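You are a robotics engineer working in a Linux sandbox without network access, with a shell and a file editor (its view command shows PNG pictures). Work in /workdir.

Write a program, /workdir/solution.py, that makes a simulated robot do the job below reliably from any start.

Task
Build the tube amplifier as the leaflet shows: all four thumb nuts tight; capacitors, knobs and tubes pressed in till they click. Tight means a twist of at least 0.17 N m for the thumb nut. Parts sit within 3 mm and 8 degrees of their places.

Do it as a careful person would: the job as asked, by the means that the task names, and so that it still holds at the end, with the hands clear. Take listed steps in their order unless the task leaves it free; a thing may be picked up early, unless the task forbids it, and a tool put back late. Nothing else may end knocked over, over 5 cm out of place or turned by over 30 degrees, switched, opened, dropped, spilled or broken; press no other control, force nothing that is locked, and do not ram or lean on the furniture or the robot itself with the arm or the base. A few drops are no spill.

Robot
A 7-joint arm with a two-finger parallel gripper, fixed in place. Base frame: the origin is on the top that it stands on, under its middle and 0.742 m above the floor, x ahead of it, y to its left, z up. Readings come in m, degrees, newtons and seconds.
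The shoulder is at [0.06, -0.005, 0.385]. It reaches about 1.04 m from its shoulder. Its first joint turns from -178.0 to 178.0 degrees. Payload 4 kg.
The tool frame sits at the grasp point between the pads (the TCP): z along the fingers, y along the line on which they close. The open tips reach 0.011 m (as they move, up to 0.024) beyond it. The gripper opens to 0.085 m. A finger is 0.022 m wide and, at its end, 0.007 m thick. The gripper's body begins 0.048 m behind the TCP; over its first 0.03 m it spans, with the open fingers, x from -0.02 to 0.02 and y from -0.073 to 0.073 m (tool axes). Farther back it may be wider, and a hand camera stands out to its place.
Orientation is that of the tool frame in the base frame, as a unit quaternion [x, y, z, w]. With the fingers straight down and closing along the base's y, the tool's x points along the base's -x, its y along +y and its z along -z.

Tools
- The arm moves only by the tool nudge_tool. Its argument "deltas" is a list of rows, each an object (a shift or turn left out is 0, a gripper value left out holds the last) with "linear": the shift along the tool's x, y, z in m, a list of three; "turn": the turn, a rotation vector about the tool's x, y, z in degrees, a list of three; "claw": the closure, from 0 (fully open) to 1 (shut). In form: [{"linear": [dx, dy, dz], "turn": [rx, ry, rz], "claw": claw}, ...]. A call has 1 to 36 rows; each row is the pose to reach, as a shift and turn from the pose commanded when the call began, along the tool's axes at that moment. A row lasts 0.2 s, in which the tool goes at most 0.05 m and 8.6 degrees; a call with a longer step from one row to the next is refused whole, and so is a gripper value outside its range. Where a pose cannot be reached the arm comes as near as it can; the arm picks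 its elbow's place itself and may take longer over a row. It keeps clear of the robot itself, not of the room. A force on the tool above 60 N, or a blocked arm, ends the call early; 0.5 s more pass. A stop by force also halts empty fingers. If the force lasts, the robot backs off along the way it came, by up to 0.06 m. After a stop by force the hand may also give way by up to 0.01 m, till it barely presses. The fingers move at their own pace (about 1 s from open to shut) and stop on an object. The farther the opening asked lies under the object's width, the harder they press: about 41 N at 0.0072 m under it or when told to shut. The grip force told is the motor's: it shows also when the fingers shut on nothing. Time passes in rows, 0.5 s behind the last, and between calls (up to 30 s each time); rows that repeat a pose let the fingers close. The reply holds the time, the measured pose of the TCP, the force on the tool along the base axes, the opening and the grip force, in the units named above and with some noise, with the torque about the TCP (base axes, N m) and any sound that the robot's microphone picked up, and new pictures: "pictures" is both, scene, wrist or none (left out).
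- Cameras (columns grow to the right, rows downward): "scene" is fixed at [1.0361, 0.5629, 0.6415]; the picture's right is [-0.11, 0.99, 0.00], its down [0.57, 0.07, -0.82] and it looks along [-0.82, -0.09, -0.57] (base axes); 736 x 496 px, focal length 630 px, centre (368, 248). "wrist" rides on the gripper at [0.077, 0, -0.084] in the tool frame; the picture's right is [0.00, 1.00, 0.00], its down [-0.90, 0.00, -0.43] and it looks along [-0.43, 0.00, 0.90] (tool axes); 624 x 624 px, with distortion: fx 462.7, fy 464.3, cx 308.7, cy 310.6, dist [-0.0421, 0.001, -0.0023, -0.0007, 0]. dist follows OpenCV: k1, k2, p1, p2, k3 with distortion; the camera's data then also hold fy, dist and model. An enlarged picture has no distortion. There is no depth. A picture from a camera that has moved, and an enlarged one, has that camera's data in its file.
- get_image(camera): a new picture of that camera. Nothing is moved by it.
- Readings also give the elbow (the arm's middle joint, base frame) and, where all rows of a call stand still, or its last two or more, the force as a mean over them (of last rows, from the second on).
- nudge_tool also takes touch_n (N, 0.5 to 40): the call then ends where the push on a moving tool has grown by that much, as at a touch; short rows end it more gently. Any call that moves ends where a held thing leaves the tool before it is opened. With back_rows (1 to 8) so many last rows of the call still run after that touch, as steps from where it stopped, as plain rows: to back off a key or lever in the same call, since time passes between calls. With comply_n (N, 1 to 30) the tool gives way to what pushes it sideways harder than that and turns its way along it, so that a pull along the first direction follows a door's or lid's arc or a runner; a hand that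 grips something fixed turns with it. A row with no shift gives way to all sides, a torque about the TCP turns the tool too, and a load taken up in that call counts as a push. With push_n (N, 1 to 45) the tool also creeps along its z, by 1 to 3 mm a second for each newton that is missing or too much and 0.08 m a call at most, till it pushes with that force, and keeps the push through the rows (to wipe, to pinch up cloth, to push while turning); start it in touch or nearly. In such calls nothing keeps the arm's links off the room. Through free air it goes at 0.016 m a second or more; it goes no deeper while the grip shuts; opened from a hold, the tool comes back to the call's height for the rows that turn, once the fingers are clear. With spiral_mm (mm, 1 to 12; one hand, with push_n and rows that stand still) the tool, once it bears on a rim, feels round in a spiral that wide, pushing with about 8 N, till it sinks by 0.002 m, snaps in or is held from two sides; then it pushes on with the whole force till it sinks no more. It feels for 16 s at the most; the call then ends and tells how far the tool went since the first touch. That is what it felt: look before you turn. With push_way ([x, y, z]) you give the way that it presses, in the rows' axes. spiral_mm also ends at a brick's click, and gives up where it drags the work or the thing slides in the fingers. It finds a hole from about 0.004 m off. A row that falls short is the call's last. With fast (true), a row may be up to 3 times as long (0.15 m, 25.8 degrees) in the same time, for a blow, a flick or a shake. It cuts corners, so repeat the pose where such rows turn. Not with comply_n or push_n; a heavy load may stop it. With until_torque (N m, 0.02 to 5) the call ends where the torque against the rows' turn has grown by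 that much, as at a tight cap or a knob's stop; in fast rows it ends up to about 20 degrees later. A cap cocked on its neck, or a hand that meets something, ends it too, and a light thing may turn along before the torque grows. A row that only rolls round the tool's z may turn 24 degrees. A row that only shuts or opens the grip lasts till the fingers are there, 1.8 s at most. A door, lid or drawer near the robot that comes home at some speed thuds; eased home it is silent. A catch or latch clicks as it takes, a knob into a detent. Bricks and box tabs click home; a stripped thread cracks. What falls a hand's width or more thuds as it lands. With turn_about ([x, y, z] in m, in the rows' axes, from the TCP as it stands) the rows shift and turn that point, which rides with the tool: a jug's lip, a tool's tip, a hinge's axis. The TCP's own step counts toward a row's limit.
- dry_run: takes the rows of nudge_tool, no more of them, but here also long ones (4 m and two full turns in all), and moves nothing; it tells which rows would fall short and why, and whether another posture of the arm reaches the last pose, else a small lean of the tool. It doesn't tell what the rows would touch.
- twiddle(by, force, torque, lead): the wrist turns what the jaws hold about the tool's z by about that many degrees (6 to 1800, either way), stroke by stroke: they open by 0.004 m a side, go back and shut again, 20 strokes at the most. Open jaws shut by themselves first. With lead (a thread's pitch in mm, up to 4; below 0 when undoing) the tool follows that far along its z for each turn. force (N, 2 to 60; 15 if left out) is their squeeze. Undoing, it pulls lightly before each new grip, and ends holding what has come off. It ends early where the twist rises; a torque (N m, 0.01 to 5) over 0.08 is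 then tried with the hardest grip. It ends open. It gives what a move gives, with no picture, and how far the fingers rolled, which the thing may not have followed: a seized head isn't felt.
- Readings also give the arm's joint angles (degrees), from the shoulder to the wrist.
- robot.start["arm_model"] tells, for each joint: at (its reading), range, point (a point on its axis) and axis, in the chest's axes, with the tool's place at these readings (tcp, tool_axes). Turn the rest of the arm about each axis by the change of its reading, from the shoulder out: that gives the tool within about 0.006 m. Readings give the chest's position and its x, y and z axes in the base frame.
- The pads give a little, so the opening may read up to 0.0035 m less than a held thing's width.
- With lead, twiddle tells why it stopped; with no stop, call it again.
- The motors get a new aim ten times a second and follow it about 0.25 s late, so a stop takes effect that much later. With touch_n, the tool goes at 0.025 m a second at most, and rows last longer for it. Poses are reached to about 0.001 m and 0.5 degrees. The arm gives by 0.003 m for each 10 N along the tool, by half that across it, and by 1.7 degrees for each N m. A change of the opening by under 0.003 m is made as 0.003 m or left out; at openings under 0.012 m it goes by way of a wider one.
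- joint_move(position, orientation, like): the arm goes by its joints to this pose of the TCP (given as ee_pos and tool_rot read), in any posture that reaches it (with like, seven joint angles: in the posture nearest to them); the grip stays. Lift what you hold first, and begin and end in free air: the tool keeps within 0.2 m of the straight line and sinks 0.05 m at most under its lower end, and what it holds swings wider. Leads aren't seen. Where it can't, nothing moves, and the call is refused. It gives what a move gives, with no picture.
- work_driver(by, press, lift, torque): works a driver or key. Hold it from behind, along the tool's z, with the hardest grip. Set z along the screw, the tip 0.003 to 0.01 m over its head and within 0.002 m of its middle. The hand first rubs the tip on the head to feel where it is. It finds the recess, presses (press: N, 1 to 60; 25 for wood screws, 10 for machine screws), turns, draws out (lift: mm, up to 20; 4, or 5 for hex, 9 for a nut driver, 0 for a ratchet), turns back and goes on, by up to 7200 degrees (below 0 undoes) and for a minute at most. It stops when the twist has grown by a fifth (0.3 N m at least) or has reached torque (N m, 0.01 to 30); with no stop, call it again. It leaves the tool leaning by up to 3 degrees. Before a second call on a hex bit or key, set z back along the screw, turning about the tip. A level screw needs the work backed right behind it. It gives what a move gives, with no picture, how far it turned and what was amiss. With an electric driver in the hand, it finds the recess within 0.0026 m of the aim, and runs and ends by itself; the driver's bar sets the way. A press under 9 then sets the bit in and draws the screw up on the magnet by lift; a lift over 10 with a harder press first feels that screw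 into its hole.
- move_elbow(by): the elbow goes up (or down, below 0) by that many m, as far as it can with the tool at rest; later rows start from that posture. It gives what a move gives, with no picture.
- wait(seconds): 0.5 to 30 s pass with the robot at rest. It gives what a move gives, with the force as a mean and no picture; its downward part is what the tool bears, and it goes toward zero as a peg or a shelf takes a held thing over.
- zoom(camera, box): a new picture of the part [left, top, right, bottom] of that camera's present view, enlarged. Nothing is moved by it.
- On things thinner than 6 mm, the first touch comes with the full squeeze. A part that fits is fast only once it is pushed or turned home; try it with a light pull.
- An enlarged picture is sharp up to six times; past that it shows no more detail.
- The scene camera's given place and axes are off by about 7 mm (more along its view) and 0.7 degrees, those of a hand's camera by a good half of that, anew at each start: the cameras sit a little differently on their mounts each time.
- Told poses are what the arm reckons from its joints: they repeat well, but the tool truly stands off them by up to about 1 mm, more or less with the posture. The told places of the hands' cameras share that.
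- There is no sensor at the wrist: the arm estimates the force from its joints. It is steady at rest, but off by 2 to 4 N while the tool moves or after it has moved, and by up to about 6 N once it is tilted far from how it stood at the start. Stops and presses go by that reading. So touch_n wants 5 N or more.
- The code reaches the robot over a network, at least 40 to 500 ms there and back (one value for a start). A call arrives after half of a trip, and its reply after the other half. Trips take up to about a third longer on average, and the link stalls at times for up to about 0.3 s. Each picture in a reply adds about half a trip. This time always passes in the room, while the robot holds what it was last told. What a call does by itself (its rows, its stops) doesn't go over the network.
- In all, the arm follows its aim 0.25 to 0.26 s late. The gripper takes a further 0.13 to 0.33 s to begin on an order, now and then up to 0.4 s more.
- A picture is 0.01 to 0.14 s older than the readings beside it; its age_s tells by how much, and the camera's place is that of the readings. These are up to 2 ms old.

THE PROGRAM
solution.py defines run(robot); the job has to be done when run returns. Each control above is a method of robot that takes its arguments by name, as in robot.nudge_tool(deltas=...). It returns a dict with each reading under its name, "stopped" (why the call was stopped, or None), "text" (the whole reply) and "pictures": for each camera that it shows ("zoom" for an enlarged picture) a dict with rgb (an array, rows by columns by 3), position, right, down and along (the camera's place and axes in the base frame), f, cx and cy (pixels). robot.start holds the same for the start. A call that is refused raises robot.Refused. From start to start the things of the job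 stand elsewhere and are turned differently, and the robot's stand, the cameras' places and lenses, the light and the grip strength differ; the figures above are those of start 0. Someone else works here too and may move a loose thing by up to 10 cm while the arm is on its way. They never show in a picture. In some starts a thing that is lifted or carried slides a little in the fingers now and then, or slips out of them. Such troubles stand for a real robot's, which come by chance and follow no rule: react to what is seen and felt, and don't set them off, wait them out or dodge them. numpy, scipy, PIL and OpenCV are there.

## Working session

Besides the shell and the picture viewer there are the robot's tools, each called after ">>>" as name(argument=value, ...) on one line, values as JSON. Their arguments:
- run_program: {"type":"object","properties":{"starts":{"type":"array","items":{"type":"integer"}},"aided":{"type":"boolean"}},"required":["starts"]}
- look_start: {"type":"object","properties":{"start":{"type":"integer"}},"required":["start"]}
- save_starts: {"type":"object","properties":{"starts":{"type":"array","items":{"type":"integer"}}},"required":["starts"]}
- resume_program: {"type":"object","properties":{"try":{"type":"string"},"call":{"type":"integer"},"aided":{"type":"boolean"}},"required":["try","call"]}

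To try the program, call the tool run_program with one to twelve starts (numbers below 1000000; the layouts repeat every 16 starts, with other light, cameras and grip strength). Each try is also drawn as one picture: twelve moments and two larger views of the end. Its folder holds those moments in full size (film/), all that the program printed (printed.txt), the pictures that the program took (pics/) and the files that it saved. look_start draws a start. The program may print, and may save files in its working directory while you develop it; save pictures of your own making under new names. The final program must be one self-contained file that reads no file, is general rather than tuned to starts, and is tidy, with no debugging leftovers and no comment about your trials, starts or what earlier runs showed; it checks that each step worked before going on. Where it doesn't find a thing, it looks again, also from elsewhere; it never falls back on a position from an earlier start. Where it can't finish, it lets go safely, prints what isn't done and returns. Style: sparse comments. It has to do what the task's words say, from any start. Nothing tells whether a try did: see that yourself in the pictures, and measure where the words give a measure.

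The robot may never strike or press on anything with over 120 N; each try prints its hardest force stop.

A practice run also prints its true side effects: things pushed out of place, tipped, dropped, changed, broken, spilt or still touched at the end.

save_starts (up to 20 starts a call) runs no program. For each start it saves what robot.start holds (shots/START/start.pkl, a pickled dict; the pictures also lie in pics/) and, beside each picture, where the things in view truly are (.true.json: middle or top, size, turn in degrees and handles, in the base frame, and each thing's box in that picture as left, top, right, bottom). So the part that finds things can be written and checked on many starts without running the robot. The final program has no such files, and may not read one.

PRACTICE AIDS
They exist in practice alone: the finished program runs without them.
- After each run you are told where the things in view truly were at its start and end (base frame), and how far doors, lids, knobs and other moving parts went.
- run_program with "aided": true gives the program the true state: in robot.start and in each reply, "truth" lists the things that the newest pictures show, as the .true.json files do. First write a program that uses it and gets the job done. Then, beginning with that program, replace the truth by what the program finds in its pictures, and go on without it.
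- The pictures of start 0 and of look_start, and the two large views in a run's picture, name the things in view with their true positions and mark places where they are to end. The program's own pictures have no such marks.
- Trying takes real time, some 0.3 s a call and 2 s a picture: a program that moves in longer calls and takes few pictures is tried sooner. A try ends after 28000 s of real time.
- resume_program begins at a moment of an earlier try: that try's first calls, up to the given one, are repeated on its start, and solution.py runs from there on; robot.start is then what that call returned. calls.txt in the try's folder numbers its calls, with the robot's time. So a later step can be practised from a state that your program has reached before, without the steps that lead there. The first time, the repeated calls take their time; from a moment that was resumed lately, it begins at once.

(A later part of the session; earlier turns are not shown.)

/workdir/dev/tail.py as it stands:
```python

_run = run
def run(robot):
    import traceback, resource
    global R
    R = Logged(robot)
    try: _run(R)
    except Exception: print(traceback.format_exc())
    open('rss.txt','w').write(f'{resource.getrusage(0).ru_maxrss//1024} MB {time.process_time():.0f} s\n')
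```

```bash
cd /workdir; ls; ls src dev; cat dev/b.sh; wc -l src/*.py; cat src/55*.py
```

```text
__pycache__
bak
dev
pics
runs
shots
solution.py
src
start0
dev:
a.png
aft.py
b.png
b.sh
ba.py
bl.py
c1.py
c2.py
calls.py
col.pkl
col.py
col2.py
col3.py
col4.py
cols.pkl
e.py
e1.py
e10.py
e2.py
e3.py
e4.py
e5.py
e6.py
e7.py
e8.py
e9.py
ed.py
env.py
fake.py
fits.pkl
hard.py
ik.py
inj.py
kin.py
kin0.py
lean.py
lib0.py
logger.py
m0.png
m1.png
m1.py
m2.png
m3.png
mat.py
mem.py
mont.py
moves.py
noway15.pkl
noway22.pkl
noway23.pkl
noway26.pkl
noway34.pkl
noway4.pkl
noway6.pkl
noway7.pkl
o1.py
o1.txt
o2.txt
partcols.pkl
perch.py
plantest.py
prof.py
push.py
r.py
res.sh
slab.py
sum.py
surv.py
sv.py
t.py
t2.py
t3.py
tab.py
tail.py
tk.pkl
tri.py
util.py
v1.py
why.py

src:
00_head.py
05_shapes.py
10_arm.py
17_things.py
20_vision.py
25_finding.py
27_parts.py
30_bench.py
33_spot.py
40_planning.py
45_survey.py
50_handling.py
55_fitting.py
#!/bin/bash
# dev build: b.sh [experiment.py]
cd /workdir; cat src/*.py dev/logger.py $1 dev/tail.py > solution.py; python3 -m py_compile solution.py && python3 -m pyflakes solution.py 2>/dev/null | grep -v "redefinition\|imported but" ; n=$(ls -d runs/* | tail -1 | cut -c6-8); mkdir -p bak; cp solution.py bak/sol_after_$n.py
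    81 src/00_head.py
   148 src/05_shapes.py
   202 src/10_arm.py
    66 src/17_things.py
   152 src/20_vision.py
   103 src/25_finding.py
    84 src/27_parts.py
   190 src/30_bench.py
   126 src/33_spot.py
   232 src/40_planning.py
   144 src/45_survey.py
   239 src/50_handling.py
   224 src/55_fitting.py
  1991 total
# ---------------------------------------------------------------- building

def move_plinth(bench, T):
    change = T @ inverse(bench.things[0].T)
    for thing in bench.built():
        thing.T = change @ thing.T


def sight_plinth(bench):
    """Finds what is built so far by its topmost big part, in case it has been moved."""
    plinth, top = bench.things[0], [thing for thing in bench.built() if thing.shape not in COUNTS][-1]
    point = top.T[:3, 3]
    views = close_views(bench, point, None, flanks(bench, point), bench.built(), 330)
    T, share = match_slab(bench, views, top.shape, point, 280, [top], hints=[top.T])
    if top is plinth and T[:3, 0] @ top.T[:3, 0] < 0:
        T = T @ turned(180 * Z)
    print('plinth', round(share, 2), where(bench, T), (T - top.T)[:3, 3])  #D
    if share > 0.6 and norm(apply(T - top.T, top.shape.skin)).max() > 3:
        move_plinth(bench, T @ inverse(top.T) @ plinth.T)


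def sight_studs(bench):
    """Finds the plinth's place to a fraction of a mm by its studs."""
    plinth = bench.things[0]
    whole = bench.look(apply(plinth.T, 50 * Z), 270, without=bench.built())
    T, _ = fit_pose([whole], PLINTH, plinth.T, [4, 4, 0, 0, 0, 2], [5, 3, 2])
    tips = [pose([x, y, 74]) for x, y in STUDS]
    views = [bench.picture(apply(T @ tip, -4 * Z), 20) for tip in tips]
    for reaches in ([3, 2, 1.5], [1, 0.6]):
        sights = [(view, *seen_outline(view, STUD, T @ tip),
                   lambda x, back=view.back, tip=tip: back @ nudged(T, x) @ tip) for view, tip in zip(views, tips)]
        x, share = fit_edges(sights, [3, 3, 0, 0, 0, 2], reaches)
        T = nudged(T, x)
    print('studs', round(share, 2), (T - plinth.T)[:3, 3], off(bench, PLINTH, T))  #D
    if share < FOUND:
        raise Trouble("the studs are not where they were")
    move_plinth(bench, T)


def sight_mark(bench, step, spot):
    """Looks past the held part at its stud, ring, shaft or socket; returns how far that is from where it was."""
    arm, start, expected = bench.arm, bench.arm.aim, bench.things[0].T @ pose([*spot, step.top])
    blinds = hand_blinds(arm.gap) + placed(step.shape.solids, bench.grip)
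    stops = shifted(start, np.array([far * rot(side * Z) @ X for far in (12, 25, 45) for side in range(0, 360, 45)]))
    free = (clearance(stops, bench.body(), bench.obstacles()) > 10) & (strain(arm.posture(stops)) < 100)

    def shown(tool):
        points = apply(inverse(tool) @ expected, step.mark.skin)
        framed = angle_between(points - LENS[:3, 3], LENS[:3, 2]) < 32
        return min(np.mean(framed & ~hidden(points, LENS[:3, 3], blinds)), 0.5) - norm((tool - start)[:3, 3]) / 200

    stop = max([start, *stops[free]], key=shown)
    bench.glide([stop])
    view = bench.picture(expected[:3, 3], 22)
    R.note('mark', shape=step.mark.name, T=expected, mount=bench.mount)  #D
    bench.glide([start])
    T, share = search_pose([view], step.mark, expected, [2, 2, 0, 0, 0, 0], AROUND, placed(blinds, view.tool))
    print('  mark', round(share, 2), (T - expected)[:2, 3], norm((stop - start)[:3, 3]).round(), round(shown(stop), 2))  #D
    if share < FOUND:
        raise Trouble(f"the {step.mark.name} is not where it was")
    return (T - expected)[:3, 3]


def line_up(bench, step, spot, move):
    """Brings the held part to just over its mark; returns its place at home and the tool's pose for that."""
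    small = step.shape in COUNTS
    foot = step.shape.half if small else 0
    entry = step.top - step.home + foot
    place = bench.things[0].T @ pose([*spot, step.home])
    goal = aimed(bench, move.leave, place)
    bench.travel(shifted(goal, (entry + 35) * Z), beyond=goal)
    check_grip(bench)
    if small:
        place = shifted(place, sight_mark(bench, step, spot))
    goal = aimed(bench, goal, place)
    if close_in(bench.arm, shifted(goal, entry * Z), apply(bench.grip, -foot * Z), -Z, (14, 8, 4.5, 2)):
        raise Trouble("something is in the way")
    return place, goal


def slide_on(bench, goal, slack):
    """Lowers the held part till it is about home; where it catches, it feels round for the way."""
    arm = bench.arm
    for width in (2, 3, 4, 4, 4):
        if not sink(arm, 6, 0.6):
            sink(arm, (arm.aim - goal)[2, 3] + 7, 1.2)
        brief(arm, goal)  #D
        if (arm.pose - goal)[2, 3] < slack:
            return
        arm.follow([arm.aim] * 2, push_n=9, spiral_mm=width, push_way=(-arm.aim[2, :3]).tolist())
        brief(arm, goal)  #D
        arm.follow(arm.line(arm.aim, shifted(arm.aim, arm.force * GIVE), 3))
        arm.aim = arm.pose
    raise Trouble(f"the {bench.held.shape.name} does not go on")


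def hover(bench, thing, point, gap):
    """Brings the upright hand over a point of a part, rolled to where it has room; returns its pose at the point."""
    arm = bench.arm
    tools = pose(point, rot(np.arange(0, 360, 10)[:, None] * Z) @ DOWN)
    cost = (reach_cost(arm, tools) + room_cost(tools, [gap], bench.obstacles(thing), LIFT)
            + angle_between(tools[:, :3, 0], arm.pose[:3, 0]) / 200)
    tool = tools[cost.argmin()]
    bench.travel(shifted(tool, 30 * Z), gap, tool)
    return tool


def press_home(bench, thing):
    """Presses on a part with the shut finger tips, ever harder, till it clicks."""
    arm = bench.arm
    tool = hover(bench, thing, apply(thing.T, (thing.shape.half + tip_reach(0)) * Z), 0)
    if not close_in(arm, tool, tip_reach(0) * Z, -Z, (14, 8)):
        sink(arm, 16, 0.8, 7)
    brief(arm, tool)  #D
    touch = arm.aim
    for force in (14, 22, 30, 38, 45, 51, 54):
        if arm.clicked or (arm.pose - tool)[2, 3] < -5:
            break
        arm.follow(arm.line(arm.aim, shifted(arm.aim, (arm.force - force * Z) * GIVE), 1))
    brief(arm, tool)  #D
    arm.follow([*arm.line(arm.aim, touch, 3), *arm.line(touch, shifted(touch, 45 * Z), 10)])
    if not arm.clicked:
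        raise Trouble(f"the {thing.shape.name} does not click")


def screw_down(bench, thing):
    """Turns a nut that sits on its stud till it takes the twist asked for, or the fingers slip twice at nearly that."""
    arm, slips, tight = bench.arm, [], False
    point = hover(bench, thing, apply(thing.T, (tip_reach(24) - 1) * Z), 33)[:3, 3]
    for _ in range(7):
        level = pose(point, rot(swing(arm.pose[:3, 2], -Z)) @ arm.pose[:3, :3])
        if close_in(arm, level, tip_reach(24) * Z, -Z, (14, 1, 0) if arm.pose[2, 3] > point[2] + 14 else (1, 0)):
            raise Trouble("the fingers do not get round the thumb nut")
        stopped = arm.read(bench.robot.twiddle(by=1800, lead=1, torque=0.28))["stopped"] or ""
        arm.aim = arm.pose
        brief(arm, thing.T)  #D
        slips += [float(twist) for twist in re.findall(r"at about ([\d.]+) N m", stopped)]
        tight = "torque asked for" in stopped or sum(twist >= 0.21 for twist in slips) >= 2
        if tight or len(slips) > 2 or stopped and "N m" not in stopped:
            break
    back_off(arm)
    if not tight:
        raise Trouble("the thumb nut does not get tight")


def sits(bench, thing, place, slack):
    """Looks whether a part stands straight at its place, at most slack too high."""
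    shape, point = thing.shape, place[:3, 3]
    views = close_views(bench, point, shape.half + 15 if shape in COUNTS else None, flanks(bench, point), [thing], 220)
    R.note('after', shape=shape.name, T=place)  #D
    starts = [(0, 0, rise, 0, 0, 0) for rise in (3, 6)]
    T, share = search_pose(views, shape, place, [1, 1, 3, 2, 2, 1], starts, bench.obstacles(thing))
    off_by, tilt = T[:3, 3] - point, angle_between(T[:3, 2], Z)
    print('  seat', round(share, 2), off_by.round(1), tilt.round(1), 'home', off(bench, shape, place))  #D
    return share > 0.5 and norm(off_by[:2]) < 3.5 and abs(off_by[2]) < slack and tilt < (7 if shape in COUNTS else 1.5)


def bring(bench, step, spot):
    """Takes a loose part to the spot and lets go of it as deep as it goes without force."""
    if step.shape not in COUNTS and not bench.on_plinth(bench.loose(step.shape)[0]):
        sight_studs(bench)
    move = fetch(bench, step, bench.things[0].T @ pose([*spot, step.home]))
    thing, bench.arm.clicked = bench.held, False
    place, goal = line_up(bench, step, spot, move)
    slide_on(bench, goal, step.slack)
    let_go(bench)
    back_off(bench.arm)
    thing.T = place
    return thing


def fit_part(bench, step, spot):
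    shape, place = step.shape, bench.things[0].T @ pose([*spot, step.home])
    near = [thing for thing in bench.loose(shape) if norm((thing.T - place)[:2, 3]) < 5]
    if near and sits(bench, near[0], place, step.slack + 1):
        thing = near[0]
        thing.T = place
    else:
        thing = bring(bench, step, spot)
    if shape is NUT:
        screw_down(bench, thing)
    elif shape in (CAPACITOR, KNOB, TUBE) and not bench.arm.clicked:
        press_home(bench, thing)
    if not sits(bench, thing, thing.T, 2.5):
        raise Trouble(f"the {shape.name} does not sit as it should")
    thing.fitted = True


def build(bench, jobs):
    """Does the jobs in their order and strikes them off; gives up after eight mishaps with one of them."""
    mishaps, astray = 0, None
    while jobs and mishaps < 8:
        step, spot = jobs[0]
        print('==', step.shape.name, spot, 't', bench.arm.reply['time'])  #D
        bench.arm.read(bench.robot.wait(seconds=0.5)); save(bench, str(len(jobs)) + 'abcdefg'[:mishaps])  #D
        try:
            if astray and not inspect(bench, astray):
                seek(bench, astray)
            if mishaps:
                sight_plinth(bench)
            fit_part(bench, step, spot)
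            jobs.pop(0)
            mishaps, astray = 0, None
        except (Trouble, bench.robot.Refused) as trouble:
            print("TROUBLE", R.n, end=' ')  #D
            print(f"{step.shape.name}: {trouble}")
            mishaps, astray = mishaps + 1, bench.held
            free_hand(bench)


def run(robot):
    bench = Bench(robot)
    jobs = [(step, spot) for step in STEPS for spot in step.spots]
    for attempt in range(3):
        try:
            survey(bench, attempt)
        except Trouble as trouble:
            print(f"survey: {trouble}")
        else:
            build(bench, jobs)
            with contextlib.suppress(Trouble):
                bench.look(bench.things[0].T[:3, 3], 450)
            break
    print("Not done: " + ", ".join(step.shape.name for step, _ in jobs) if jobs else "The amplifier is built.")
```

```bash
cd /workdir; cat src/00*.py src/05*.py src/10*.py src/17*.py
```

```text
"""Builds the tube amplifier. Lengths are in mm, angles in degrees, poses are 4x4 matrices."""
import collections
import contextlib
import copy
import functools
import itertools
import re

import cv2
import numpy as np
from scipy import ndimage
from scipy.spatial.transform import Rotation

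X, Y, Z = np.eye(3)
DOWN = np.diag([-1.0, 1.0, -1.0])


class Trouble(Exception):
    """A step did not work out and may be tried again."""


def unit(v):
    v = np.asarray(v, float)
    return v / np.maximum(np.linalg.norm(v, axis=-1, keepdims=True), 1e-12)


def norm(v):
    return np.linalg.norm(v, axis=-1)


def wrap(angle):
    return (angle + 180) % 360 - 180


def rot(vector):
    """The matrix of a rotation vector."""
    angle = np.radians(norm(vector))[..., None, None]
    K = np.cross(np.eye(3), unit(vector)[..., None, :])
    return np.eye(3) + np.sin(angle) * K + (1 - np.cos(angle)) * (K @ K)


def rotvec(matrix):
    return Rotation.from_matrix(matrix).as_rotvec(degrees=True)


def heading(v):
    return np.degrees(np.arctan2(v[..., 1], v[..., 0]))


def angle_between(a, b):
    return np.degrees(np.arccos(np.clip(np.sum(unit(a) * unit(b), axis=-1), -1, 1)))


def swing(a, b):
    """The shortest turn that takes direction a to b, as a rotation vector."""
    axis = np.cross(a, b) + 1e-10 * np.cross(a, [0.6, 0.64, 0.48])
    return unit(axis) * angle_between(a, b)[..., None]


def pose(position=(0, 0, 0), rotation=np.eye(3)):
    T = np.zeros(np.broadcast_shapes(np.shape(position)[:-1], np.shape(rotation)[:-2]) + (4, 4))
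    T[..., :3, 3], T[..., :3, :3], T[..., 3, 3] = position, rotation, 1
    return T


def turned(vector):
    return pose(rotation=rot(vector))


def inverse(T):
    return np.linalg.inv(T)


def apply(T, points):
    return np.asarray(points, float) @ T[:3, :3].T + T[:3, 3]


def shifted(T, by):
    return pose(by) @ T


# ---------------------------------------------------------------- shapes

class Solid:
    """A box, or a cylinder along z, by its middle's pose and its half sizes."""

    def __init__(self, T, half, is_round=False):
        self.T, self.half, self.is_round = T, np.array(half, float), is_round

    def distance(self, points):
        local = np.abs((points - self.T[:3, 3]) @ self.T[:3, :3])
        if self.is_round:
            out = np.stack([np.hypot(local[..., 0], local[..., 1]), local[..., 2]], -1) - self.half[1:]
        else:
            out = local - self.half
        return norm(np.maximum(out, 0)) + np.minimum(out.max(-1), 0)

    def cuts(self, points, eye):
        """Which of the lines from the points to the eye run through the solid."""
        start, end = ((ends - self.T[:3, 3]) @ self.T[:3, :3] for ends in np.broadcast_arrays(points, eye))
        ray, half = end - start + 1e-9, self.half - 0.35
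        middle, span = -start / ray, half / np.abs(ray)
        if self.is_round:
            flat = norm(ray[:, None, :2])
            middle[:, :2] = -np.sum(start * ray * [1, 1, 0], axis=1, keepdims=True) / flat ** 2
            span[:, :2] = np.sqrt(np.maximum(half[0] ** 2 - norm((start + middle * ray)[:, None, :2]) ** 2, 0)) / flat
        return np.maximum((middle - span).max(1), 1 / norm(ray)) < np.minimum((middle + span).min(1), 1)

    def corners(self, grow=0.0):
        return apply(self.T, np.array(list(itertools.product((-1, 1), repeat=3))) * (self.half + grow))

    def skin(self, step=12.0):
        """Points all over the solid."""
        local = np.array(list(itertools.product(*(np.linspace(-1, 1, 2 * int(h / step + 1) + 1) for h in self.half))))
        local = local[np.abs(local).max(1) > 0.99]
        if self.is_round:
            local[:, :2] /= np.maximum(norm(local[:, :2]), 1)[:, None]
        return apply(self.T, local * self.half)


def block(x, y, length, width, low, high):
    return Solid(pose([x, y, (low + high) / 2]), [length / 2, width / 2, (high - low) / 2])


def post(x, y, radius, low, high):
    return Solid(pose([x, y, (low + high) / 2]), [radius, radius, (high - low) / 2], True)


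def placed(solids, T):
    return [Solid(T @ solid.T, solid.half, solid.is_round) for solid in solids]


def as_spheres(points):
    return np.pad(points, [(0, 0), (0, 1)])


def hidden(points, eye, solids):
    return np.any([norm(points - eye) < 0, *(solid.cuts(points, eye) for solid in solids)], axis=0)


def clearance(poses, spheres, solids, enough=20.0):
    """How far a body of spheres stays from the solids at each pose, up to enough."""
    if len(poses) * len(spheres) > 3e5:
        return np.concatenate([clearance(some, spheres, solids, enough) for some in np.array_split(poses, 2)])
    centres = poses[:, None, :3, 3] + spheres[:, :3] @ np.swapaxes(poses[:, :3, :3], 1, 2)
    cells = np.unique(np.floor(spheres[:, :3] / 60 + [0.5, 0, 0.5]), axis=0, return_inverse=True)[1].ravel()
    groups = [np.flatnonzero(cells == cell) for cell in range(cells.max() + 1)]
    middles = np.stack([centres[:, group].mean(1) for group in groups], 1)
    sizes = [(norm(spheres[group, :3] - spheres[group, :3].mean(0)) + spheres[group, 3]).max() for group in groups]
    least = np.full(len(poses), float(enough))
    for solid in solids:
        near = solid.distance(middles) - sizes < least[:, None]
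        for k in np.flatnonzero(near.any(0)):
            gaps = solid.distance(centres[np.ix_(near[:, k], groups[k])]) - spheres[groups[k], 3]
            least[near[:, k]] = np.minimum(least[near[:, k]], gaps.min(-1))
    return least


def rim(x, y, radius, z, outward=1, count=None):
    """A level circle as points, tangents and the normals of the wall that it bounds."""
    turn = np.linspace(0, 2 * np.pi, count or int(12 + 3 * radius), endpoint=False)
    out = np.stack([np.cos(turn), np.sin(turn), 0 * turn], -1)
    return [x, y, z] + radius * out, np.cross(Z, out), outward * out


def border(x, y, length, width, z, step=4.0):
    """The same for a level rectangle, without its corners."""
    sides = []
    for out, half, span in ((X, length, width), (-X, length, width), (Y, width, length), (-Y, width, length)):
        along = np.cross(Z, out)
        points = [x, y, z] + out * half / 2 + np.arange(4 - span / 2, span / 2 - 3, step)[:, None] * along
        sides.append((points, 0 * points + along, 0 * points + out))
    return tuple(np.concatenate(column) for column in zip(*sides))


class Shape:
    """What a thing fills and the edges that it shows. It is held by the last of its solids.

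    tops bound a face that looks up; brinks count only where their wall is turned away from the eye.
    """

    def __init__(self, name, solids, tops=(), brinks=()):
        self.name, self.handle = name, solids[-1]
        self.solids, self.opaque, self.tops, self.brinks = solids, solids, tops, brinks
        self.skin = np.concatenate([solid.skin() for solid in solids])

    def outline(self, eye):
        found = [edge[:2] for edge in self.tops]
        for points, tangents, walls in self.brinks:
            keep = np.sum(unit(eye - points) * walls, axis=-1) < 0.03
            found.append((points[keep], tangents[keep]))
        return tuple(np.concatenate(column) for column in zip(*found))


class Round(Shape):
    """A turned part by its profile of (radius, z, sharp) from the foot up. Its colour shows best at z = core."""

    def __init__(self, name, profile, solids, core=0.0):
        super().__init__(name, solids)
        self.profile, self.core, self.opaque = np.array(profile, float), core, []
        self.radius, self.half = self.profile[:, :2].max(0)

    def depth(self, axis):
        """How far below its middle the part reaches with its axis in that direction."""
        return np.max(self.profile[:, 0] * norm(axis[..., None, :2]) - self.profile[:, 1] * axis[..., 2:], axis=-1)

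    def outline(self, eye, step=1.0):
        radii, heights, sharp = self.profile.T
        toward, span = np.radians(heading(eye)), max(norm(eye[:2]), 1e-6)
        normals = unit(np.diff(self.profile[:, :2], axis=0))[:, ::-1] * [1, -1]
        bias = normals[:, 1] * (eye[2] - heights[1:]) - normals[:, 0] * radii[1:]
        found = []
        for k in range(1, len(radii) - 1):
            points, tangents, out = rim(0, 0, radii[k], heights[k], count=int(6.3 * radii[k] / step) + 4)
            below, above = normals[k - 1:k + 1, :1] * (out @ eye) + bias[k - 1:k + 1, None] > 0
            keep = below | above if sharp[k] else below ^ above
            found.append((points[keep], tangents[keep]))
        for k in np.flatnonzero(np.abs(bias) < np.abs(normals[:, 0]) * span):
            for turn in toward + np.array([-1, 1]) * np.arccos(-bias[k] / (normals[k, 0] * span)):
                a, b = np.c_[np.outer(radii[k:k + 2], [np.cos(turn), np.sin(turn)]), heights[k:k + 2]]
                count = round(norm(np.cross(b - a, unit(eye))) / step)
                points = a + (np.arange(count)[:, None] + 0.5) * (b - a) / max(count, 1)
                found.append((points, 0 * points + unit(b - a)))
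        points, tangents = (np.concatenate(column) for column in zip(*found))
        way = points[:, None] + unit(eye - points)[:, None] * np.array([1, 2, 4, 7, 12, 20, 32])[:, None]
        keep = np.all(norm(way[..., :2]) > np.interp(way[..., 2], heights, radii) - 0.3, axis=1)
        return points[keep], tangents[keep]


# ---------------------------------------------------------------- the arm

LENS = pose([77.3, 0.7, -84.0], rot(-25.47 * Y) @ rot(90 * Z))
OPEN = 85.3
GIVE = np.array([0.2, 0.2, 0.5])  # mm per N
JOINT_SPAN = np.array([[-55, -20, -70, 10, -120, -113, -166], [99, 116, 70, 144, 120, 113, 166]])
PASSING_SPAN = JOINT_SPAN + [[-25, -10, -20, 0, -25, 0, 0], [0, 0, 20, 0, 25, 0, 0]]


def tip_reach(gap):
    """How far the finger tips stand beyond the TCP at this opening."""
    return np.sqrt(57.5 ** 2 - (gap / 2 - 5.7) ** 2) - 33.2


def hand_spheres(gap):
    """The hand as spheres (x, y, z, radius) in the tool frame."""
    half, tip = gap / 2, tip_reach(gap)
    found = [(x, half + y, tip - z, 0) for x in np.linspace(-11, 11, 5) for y in (0, 7.5)
             for z in ((0, 2, 4, 6.5, 9, 11.5, 15, 19, 24, 30) if abs(x) > 10 else (0, 4, 9, 15, 22, 30))]
    links = [((-4, 4), (half + 10, tip - 9.5), (half + 10, tip - 36), 3.5, 5),
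             ((-7, 0, 7), (half + 8, tip - 44), (half + 25.5, tip - 51), 7, 3),
             ((-13, 0, 13), (half + 7.5, tip - 44), (13, -77), 6.5, 6),
             ((-6, 6), (half + 25.5, tip - 51), (56 + half / 6, -63 - half / 1.8), 8, 6),
             ((0,), (0, -70), (24, -78), 22, 2),
             ((0,), (0, -125), (0, -150), 42, 2),
             ((0,), (0, -190), (0, -310), 48, 4),
             ((80,), (0, -98), (0, -98), 21, 1),
             ((52,), (0, -114), (0, -114), 12, 1),
             ((-41,), (0, -94), (20, -94), 16, 2),
             ((-41,), (0, -110), (20, -110), 16, 2),
             ((57,), (0, -151), (28, -151), 23, 2)]
    for xs, first, last, radius, count in links:
        found += [(x, y, z, radius) for x in xs for y, z in np.linspace(first, last, count)]
    return np.unique(np.concatenate([found, np.multiply(found, [1, -1, 1, 1])]), axis=0)


def hand_blinds(gap):
    """The parts of the hand that stand in its camera's view, in the tool frame."""
    half, tip = gap / 2, tip_reach(gap)
    found = [block(0, 0, 44, 90, -95, -54)]
    for side in (-1, 1):
        found += [block(0, side * (half + 3.75), 22, 7.5, tip - 38, tip),
                  block(0, side * (half + 7), 16, 14, tip - 38, tip - 5),
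                  block(0, side * (half + 17), 39, 34, -90, tip - 37)]
    return found


def pad_edges(gap):
    """Points and tangents of the pads' edges that the hand's camera sees, in the tool frame."""
    lines = [((11, 1.55, -4), (11, 1.55, -35), 16), ((11, 6.65, -4), (11, 6.65, -35), 16),
             ((11, 2.3, -37), (11, 6, -37), 6), ((-11, 0.05, -4), (-11, 0.05, -35), 16),
             ((-8, 0.25, 0), (8, 0.25, 0), 10)]
    points = np.concatenate([np.linspace(*line) for line in lines]) + [0, gap / 2, tip_reach(gap)]
    tangents = np.concatenate([[unit(np.subtract(b, a))] * count for a, b, count in lines])
    return tuple(np.concatenate([one, one * [1, -1, 1]]) for one in (points, tangents))


def mast_room(q):
    """How much room the elbow has beside the head of the mast on the robot's own stand."""
    turn, lean = np.radians(q[..., 0]), np.radians(q[..., 1])
    upper = np.stack([np.sin(lean) * np.cos(turn), np.sin(lean) * np.sin(turn), np.cos(lean)], -1)
    return norm(420 * upper - [-50, 180, 450]) - 120


def strain(q):
    """How awkward joint angles are; 100 or more where they are not to be used."""
    outside = np.any((q < JOINT_SPAN[0]) | (q > JOINT_SPAN[1]), axis=-1) | (mast_room(q) < 5)
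    return (100 * outside + (q[..., 2] / 60) ** 2 + (q[..., 4] / 60) ** 2 + (q[..., 6] / 130) ** 4
            + (np.maximum(26 - q[..., 3], 0) / 10) ** 2 + (np.maximum(q[..., 3] - 130, 0) / 8) ** 2)


class Arm:
    def __init__(self, robot):
        self.robot = robot
        model, chest = robot.start["arm_model"], 1000 * np.array(robot.start["chest position"])
        self.pivots, self.axes, self.zero = 1000 * np.array(model["point"]) + chest, unit(model["axis"]), model["at"]
        self.tool = pose(1000 * np.array(model["tcp"]) + chest, np.transpose(model["tool_axes"]))
        self.shoulder = np.r_[self.pivots[0, :2], self.pivots[1, 2]]
        self.upper, self.fore, self.hand = norm(np.diff([*self.pivots[1::2], self.tool[:3, 3]], axis=0))
        self.clicked = False
        self.read(robot.start)
        self.aim = self.pose

    def read(self, reply):
        self.reply = reply
        self.pose = pose(1000 * np.array(reply["ee_pos"]), Rotation.from_quat(reply["tool_rot"]).as_matrix())
        self.joints = np.array(reply["joint angles"])
        self.force = np.array(reply["ft_force"])
        self.gap = min(1000 * reply["finger_gap"], OPEN)
        for sound in re.findall("snap|click|pop", reply.get("heard", "")):
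            self.clicked = sound != "pop"
        return reply

    def links(self, q):
        """The tool's pose and the joints' pivots and axes at these joint angles."""
        turns = pose(self.pivots) @ turned(self.axes * (q - self.zero)[:, None]) @ pose(-self.pivots)
        frames = np.array(list(itertools.accumulate(turns, np.matmul)))
        pivots, axes = (np.einsum("nij,nj->ni", frames[:, :3, :3], v) for v in (self.pivots, self.axes))
        return frames[-1] @ self.tool, pivots + frames[:, :3, 3], axes

    def track(self, q, poses):
        """The joint angles that the arm will take as it follows the poses from q."""
        found = []
        for goal in poses:
            for _ in range(2):
                T, pivots, axes = self.links(q)
                J = np.r_[np.cross(axes, T[:3, 3] - pivots).T / 1000, axes.T]
                miss = np.r_[np.degrees((goal - T)[:3, 3] / 1000), rotvec(goal[:3, :3] @ T[:3, :3].T)]
                q = q + J.T @ np.linalg.solve(J @ J.T + 1e-5 * np.eye(6), miss)
            found.append(q)
        return np.array(found)

    def keeps_clear(self, postures, solids):
        """Whether elbow and forearm keep off the solids and the mast, or at least get no nearer than at first."""
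        pivots = np.array([self.links(q)[1] for q in postures])
        forearm, radii = np.linspace(pivots[:, 3], pivots[:, 5], 7, axis=1), np.array([85] * 5 + [65, 45])
        room = np.min([(solid.distance(forearm) - radii).min(1) for solid in solids if solid not in STAND], axis=0)
        return all(gaps.min() > min(gaps[0], 0) - 2 for gaps in (room, mast_room(postures)))

    def posture(self, poses):
        """The least awkward joint angles for these poses."""
        R, wrist = poses[..., None, :3, :3], self.wrist(poses)[..., None, :]
        q1 = np.minimum(heading(wrist) + np.arange(-36, 37, 12), JOINT_SPAN[1, 0] - 6)
        ahead = np.sum(wrist * rot(q1[..., None] * Z)[..., 0], axis=-1)
        near = (norm(wrist) ** 2 + self.upper ** 2 - self.fore ** 2) / (2 * self.upper * np.hypot(ahead, wrist[..., 2]))
        q2 = np.degrees(np.arctan2(ahead, wrist[..., 2]) - np.arccos(np.clip(near, -1, 1)))
        upper = rot(q1[..., None] * Z) @ rot(q2[..., None] * Y)
        fore = np.sum(upper * wrist[..., None], axis=-2) - self.upper * Z
        q3, q4 = -heading(fore), np.where(near < 1, angle_between(fore, Z), 0)
        M = np.swapaxes(upper @ rot(-q3[..., None] * Z) @ rot(q4[..., None] * Y), -1, -2) @ R * [-1, -1, 1]
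        side = np.where(M[..., 0, 2:] < 0, -1, 1)
        q5, q6 = -heading(side * M[..., 2]), side[..., 0] * angle_between(M[..., 2], Z)
        q = np.stack([q1, q2, q3, q4, q5, q6, -heading(side * M[..., 2, :] * [-1, 1, 1])], -1)
        return np.take_along_axis(q, strain(q).argmin(-1)[..., None, None], -2)[..., 0, :]

    def wrist(self, T):
        """Where the wrist is, from the shoulder."""
        return T[..., :3, 3] - self.hand * T[..., :3, 2] - self.shoulder

    def within_reach(self, poses):
        return poses[norm(self.wrist(poses)) < self.upper + self.fore - 2]

    def raised(self, T, height, sideways):
        """T lifted to at least that height, and drawn sideways toward the middle of the arm's reach."""
        out = self.wrist(T) * [1, 1, 0]
        aside = sideways * np.sign(480 - norm(out))[..., None] * unit(out)
        return shifted(T, np.maximum(height - T[..., 2:3, 3], 0) * Z + aside)

    def twist(self, T):
        """A pose as bearing of the wrist, lean of the tool and its roll from 'camera outward'."""
        bearing = heading(self.wrist(T))
        lean = swing(-Z, T[..., :3, 2])
        return bearing, lean, wrap(heading((rot(-lean) @ T[..., :3, :3])[..., 0]) - bearing)

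    def line(self, start, goal, step=40.0, turn=8.0):
        """Poses on the straight way to goal that roll the way round which the last joint allows."""
        (b0, lean0, roll0), (b1, lean1, roll1) = self.twist(start), self.twist(goal)
        spin = wrap(b1 - b0) + roll1 - roll0
        if abs(wrap(spin)) < 20:
            spin = wrap(spin)
        shift = goal[:3, 3] - start[:3, 3]
        level = rot(-lean0) @ start[:3, :3]
        for count in itertools.count(max(1, int(np.ceil(max(norm(shift) / step, abs(spin) / turn))))):
            s = np.arange(count + 1)[:, None] / count
            R = rot(lean0 + s * (lean1 - lean0)) @ rot(s * spin * Z) @ level
            if norm(rotvec(np.swapaxes(R[:-1], 1, 2) @ R[1:])).max() <= turn + 0.1:
                return pose(start[:3, 3] + s * shift, R)[1:]

    def rows(self, poses, gaps=()):
        rows = [{"linear": (T[:3, 3] / 1000).tolist(), "turn": rotvec(T[:3, :3]).tolist()}
                for T in inverse(self.aim) @ np.array(poses)]
        for row, gap in zip(rows, gaps):
            if gap is not None:
                row["claw"] = float(np.clip(1 - gap / OPEN, 0, 1))
        return rows

    def follow(self, poses, gap=None, **options):
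        """Runs through the poses, with one opening or one for each; returns why the arm stopped early, or None."""
        gaps = gap if isinstance(gap, list) else [gap] * len(poses)
        for first in range(0, len(poses), 36):
            part = poses[first:first + 36]
            reply = self.read(self.robot.nudge_tool(deltas=self.rows(part, gaps[first:]), **options))
            stopped = reply["stopped"] or ("out of reach" if "out of reach" in reply["text"] else None)
            self.aim = self.pose if stopped or "push_n" in options or "comply_n" in options else part[-1]
            if stopped:
                return stopped
        return None

    def leave_mast(self):
        if mast_room(self.joints) < 15:
            q = self.joints - [25, 0, 0, 0, 0, 0, 0]
            with contextlib.suppress(self.robot.Refused):
                self.by_joints(self.links(q)[0], q)

    def by_joints(self, goal, like):
        self.read(self.robot.joint_move(position=(goal[:3, 3] / 1000).tolist(),
                                        orientation=Rotation.from_matrix(goal[:3, :3]).as_quat().tolist(),
                                        like=like.tolist()))
        self.aim = self.pose if self.reply["stopped"] else goal
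        return self.reply["stopped"]


# ---------------------------------------------------------------- the things

STUDS = [(-88, 46), (88, 46), (88, -46), (-88, -46)]
SOCKETS = [(55, 16), (-55, 16)]
RINGS = [(21, 43), (-21, 43)]
SHAFTS = [(45, -36), (0, -36), (-45, -36)]
PEGS = [(x, -75) for x in (-335, -285, -235, -185)]
HOLES = [(185, 115), (255, 115)]
TABLE_TOP = -9.0

STAND = [block(15, 45, 214, 344, 66, 102), post(-45, 160, 38, 100, 900), post(0, 0, 118, -10, 70),
         post(60, 0, 50, 100, 440)]
TABLE = block(0, -50, 1800, 1400, -60, TABLE_TOP)
OVER_TABLE = block(0, -37, 1200, 795, -20, 300)
MAT = Shape("mat", [block(0, 0, 840, 320, -40, 0)], tops=[border(0, 0, 840, 320, 0, 8)])
LEAFLET = Solid(pose([0, 166, TABLE_TOP], rot(-31 * X)) @ pose([0, 5, 152]), [211, 5, 155])
HOLDER = block(220, 115, 120, 40, -5, 13)
PILLAR = block(-530, 230, 160, 160, -10, 2000)
SCREENS = [LEAFLET, block(0, 270, 424, 200, -20, -7), PILLAR]
FITTINGS = [*SCREENS, block(0, 320, 360, 70, -9, 190), HOLDER, *[post(x, y, 2.5, 0, 12) for x, y in PEGS]]

PLINTH = Shape("plinth", [block(0, 0, 240, 150, 0, 24), *[post(x, y, 3, 24, 74) for x, y in STUDS]],
               brinks=[border(0, 0, 239.4, 149.4, 23)])
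BOARD = Shape("circuit board",
              [block(0, 0, 200, 115, 0, 2),
               *[post(x, y, 14.5, 2, 36) for x, y in SOCKETS], *[post(x, y, 11.8, 2, 7.2) for x, y in RINGS],
               *[block(x, y, 16, 16, 2, 19) for x, y in SHAFTS], *[post(x, y, 4, 19, 46) for x, y in SHAFTS],
               block(0, 2.5, 26, 30, 2, 25)],
              tops=[*[rim(x, y, r, 36) for x, y in SOCKETS for r in (14.5, 10)],
                    *[rim(x, y, r, 7.4) for x, y in RINGS for r in (11.85, 9.4)]],
              brinks=[border(0, 0, 200, 115, 2), *[rim(x, y, 3.75, 2.3, -1) for x, y in STUDS]])
PLATE = Shape("cover plate", [block(0, 0, 200, 115, 0, 3), block(0, 16, 46, 46, 3, 37)],
              brinks=[border(0, 0, 200, 115, 3), *[rim(x, y, r, 3, -1) for r, spots in
                                                   ((3.7, STUDS), (6, SHAFTS), (16, SOCKETS)) for x, y in spots]])

SPACER = Round("spacer", [(0, -14, 0), (3.6, -14, 1), (6.5, -14, 1), (6.5, 14, 1), (3.6, 14, 1), (0, 14, 0)],
               [post(0, 0, 6.5, -14, 14)])
CAPACITOR = Round("capacitor", [(0, -11, 0), (8, -11, 0), (9, -10, 0), (9, 9.8, 0), (8.5, 10.6, 0), (7, 11, 1),
                                (0, 11, 0)], [post(0, 0, 9, -11, 11)])
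NUT = Round("thumb nut", [(0, -6, 0), (3.3, -6, 1), (11.4, -6, 0), (12.1, -5, 0), (12.1, 5, 0), (11.4, 6, 1),
                          (3.3, 6, 1), (0, 6, 0)], [post(0, 0, 12.3, -6, 6)])
KNOB = Round("knob", [(0, -8.5, 0), (10.4, -8.5, 1), (11.3, -7.5, 0), (11.3, 7.5, 0), (10.5, 8.5, 1), (0, 8.5, 0)],
             [post(0, 0, 11.4, -8.5, 8.5)])
TUBE = Round("tube", [(0, -35, 0), (9, -34, 0), (9, -25.2, 0), (14, -25.2, 1), (14, -10.9, 1), (12.5, -10.7, 0),
                      (12.5, 24, 0), (10.8, 29.6, 0), (6.3, 33.9, 0), (0, 35.4, 0)],
             [post(0, 0, 9.5, -35, -25), post(0, 0, 14, -25, -11), post(0, 0, 11, 25, 35), post(0, 0, 12.5, -11, 25)],
             core=-18)
COUNTS = {CAPACITOR: 2, NUT: 4, KNOB: 3, TUBE: 2, SPACER: 4}

STUD = Round("stud", [(0, -11.6, 0), (3, -11.6, 1), (3, -1.5, 0), (2, 0, 1), (0, 0, 0)], [post(0, 0, 3, -11.6, 0)])
SHAFT = Round("shaft", [(0, -11, 0), (3, -11, 0), (3, -1, 0), (2, 0, 1), (0, 0, 0)], [post(0, 0, 3, -11, 0)])
RING = Shape("ring", [post(0, 0, 11.8, -5, 0)], tops=[rim(0, 0, 11.85, 0), rim(0, 0, 9.4, 0)])
SOCKET = Shape("socket", [post(0, 0, 14.5, -4, 0)], tops=[rim(0, 0, 14.5, 0), rim(0, 0, 10, 0)])

# A part goes to each spot of the plinth, at the height home, over a mark whose top is at the height top.
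# It slides on till it is at most slack short of home; the hand may lean by up to steepest.
Step = collections.namedtuple("Step", "shape spots home mark top slack steepest")
STEPS = [Step(BOARD, [(0, 0)], 31, STUD, 74, 2, 35),
         Step(CAPACITOR, RINGS, 45, RING, 38.4, 2.8, 45),
         Step(SPACER, STUDS, 47.4, STUD, 74, 2, 45),
         Step(PLATE, [(0, 0)], 61.6, STUD, 74, 2, 35),
         Step(NUT, STUDS, 70.6, STUD, 74, 7.8, 0),
         Step(KNOB, SHAFTS, 75, SHAFT, 77, 3.5, 35),
         Step(TUBE, SOCKETS, 92, SOCKET, 67, 6, 60)]
```

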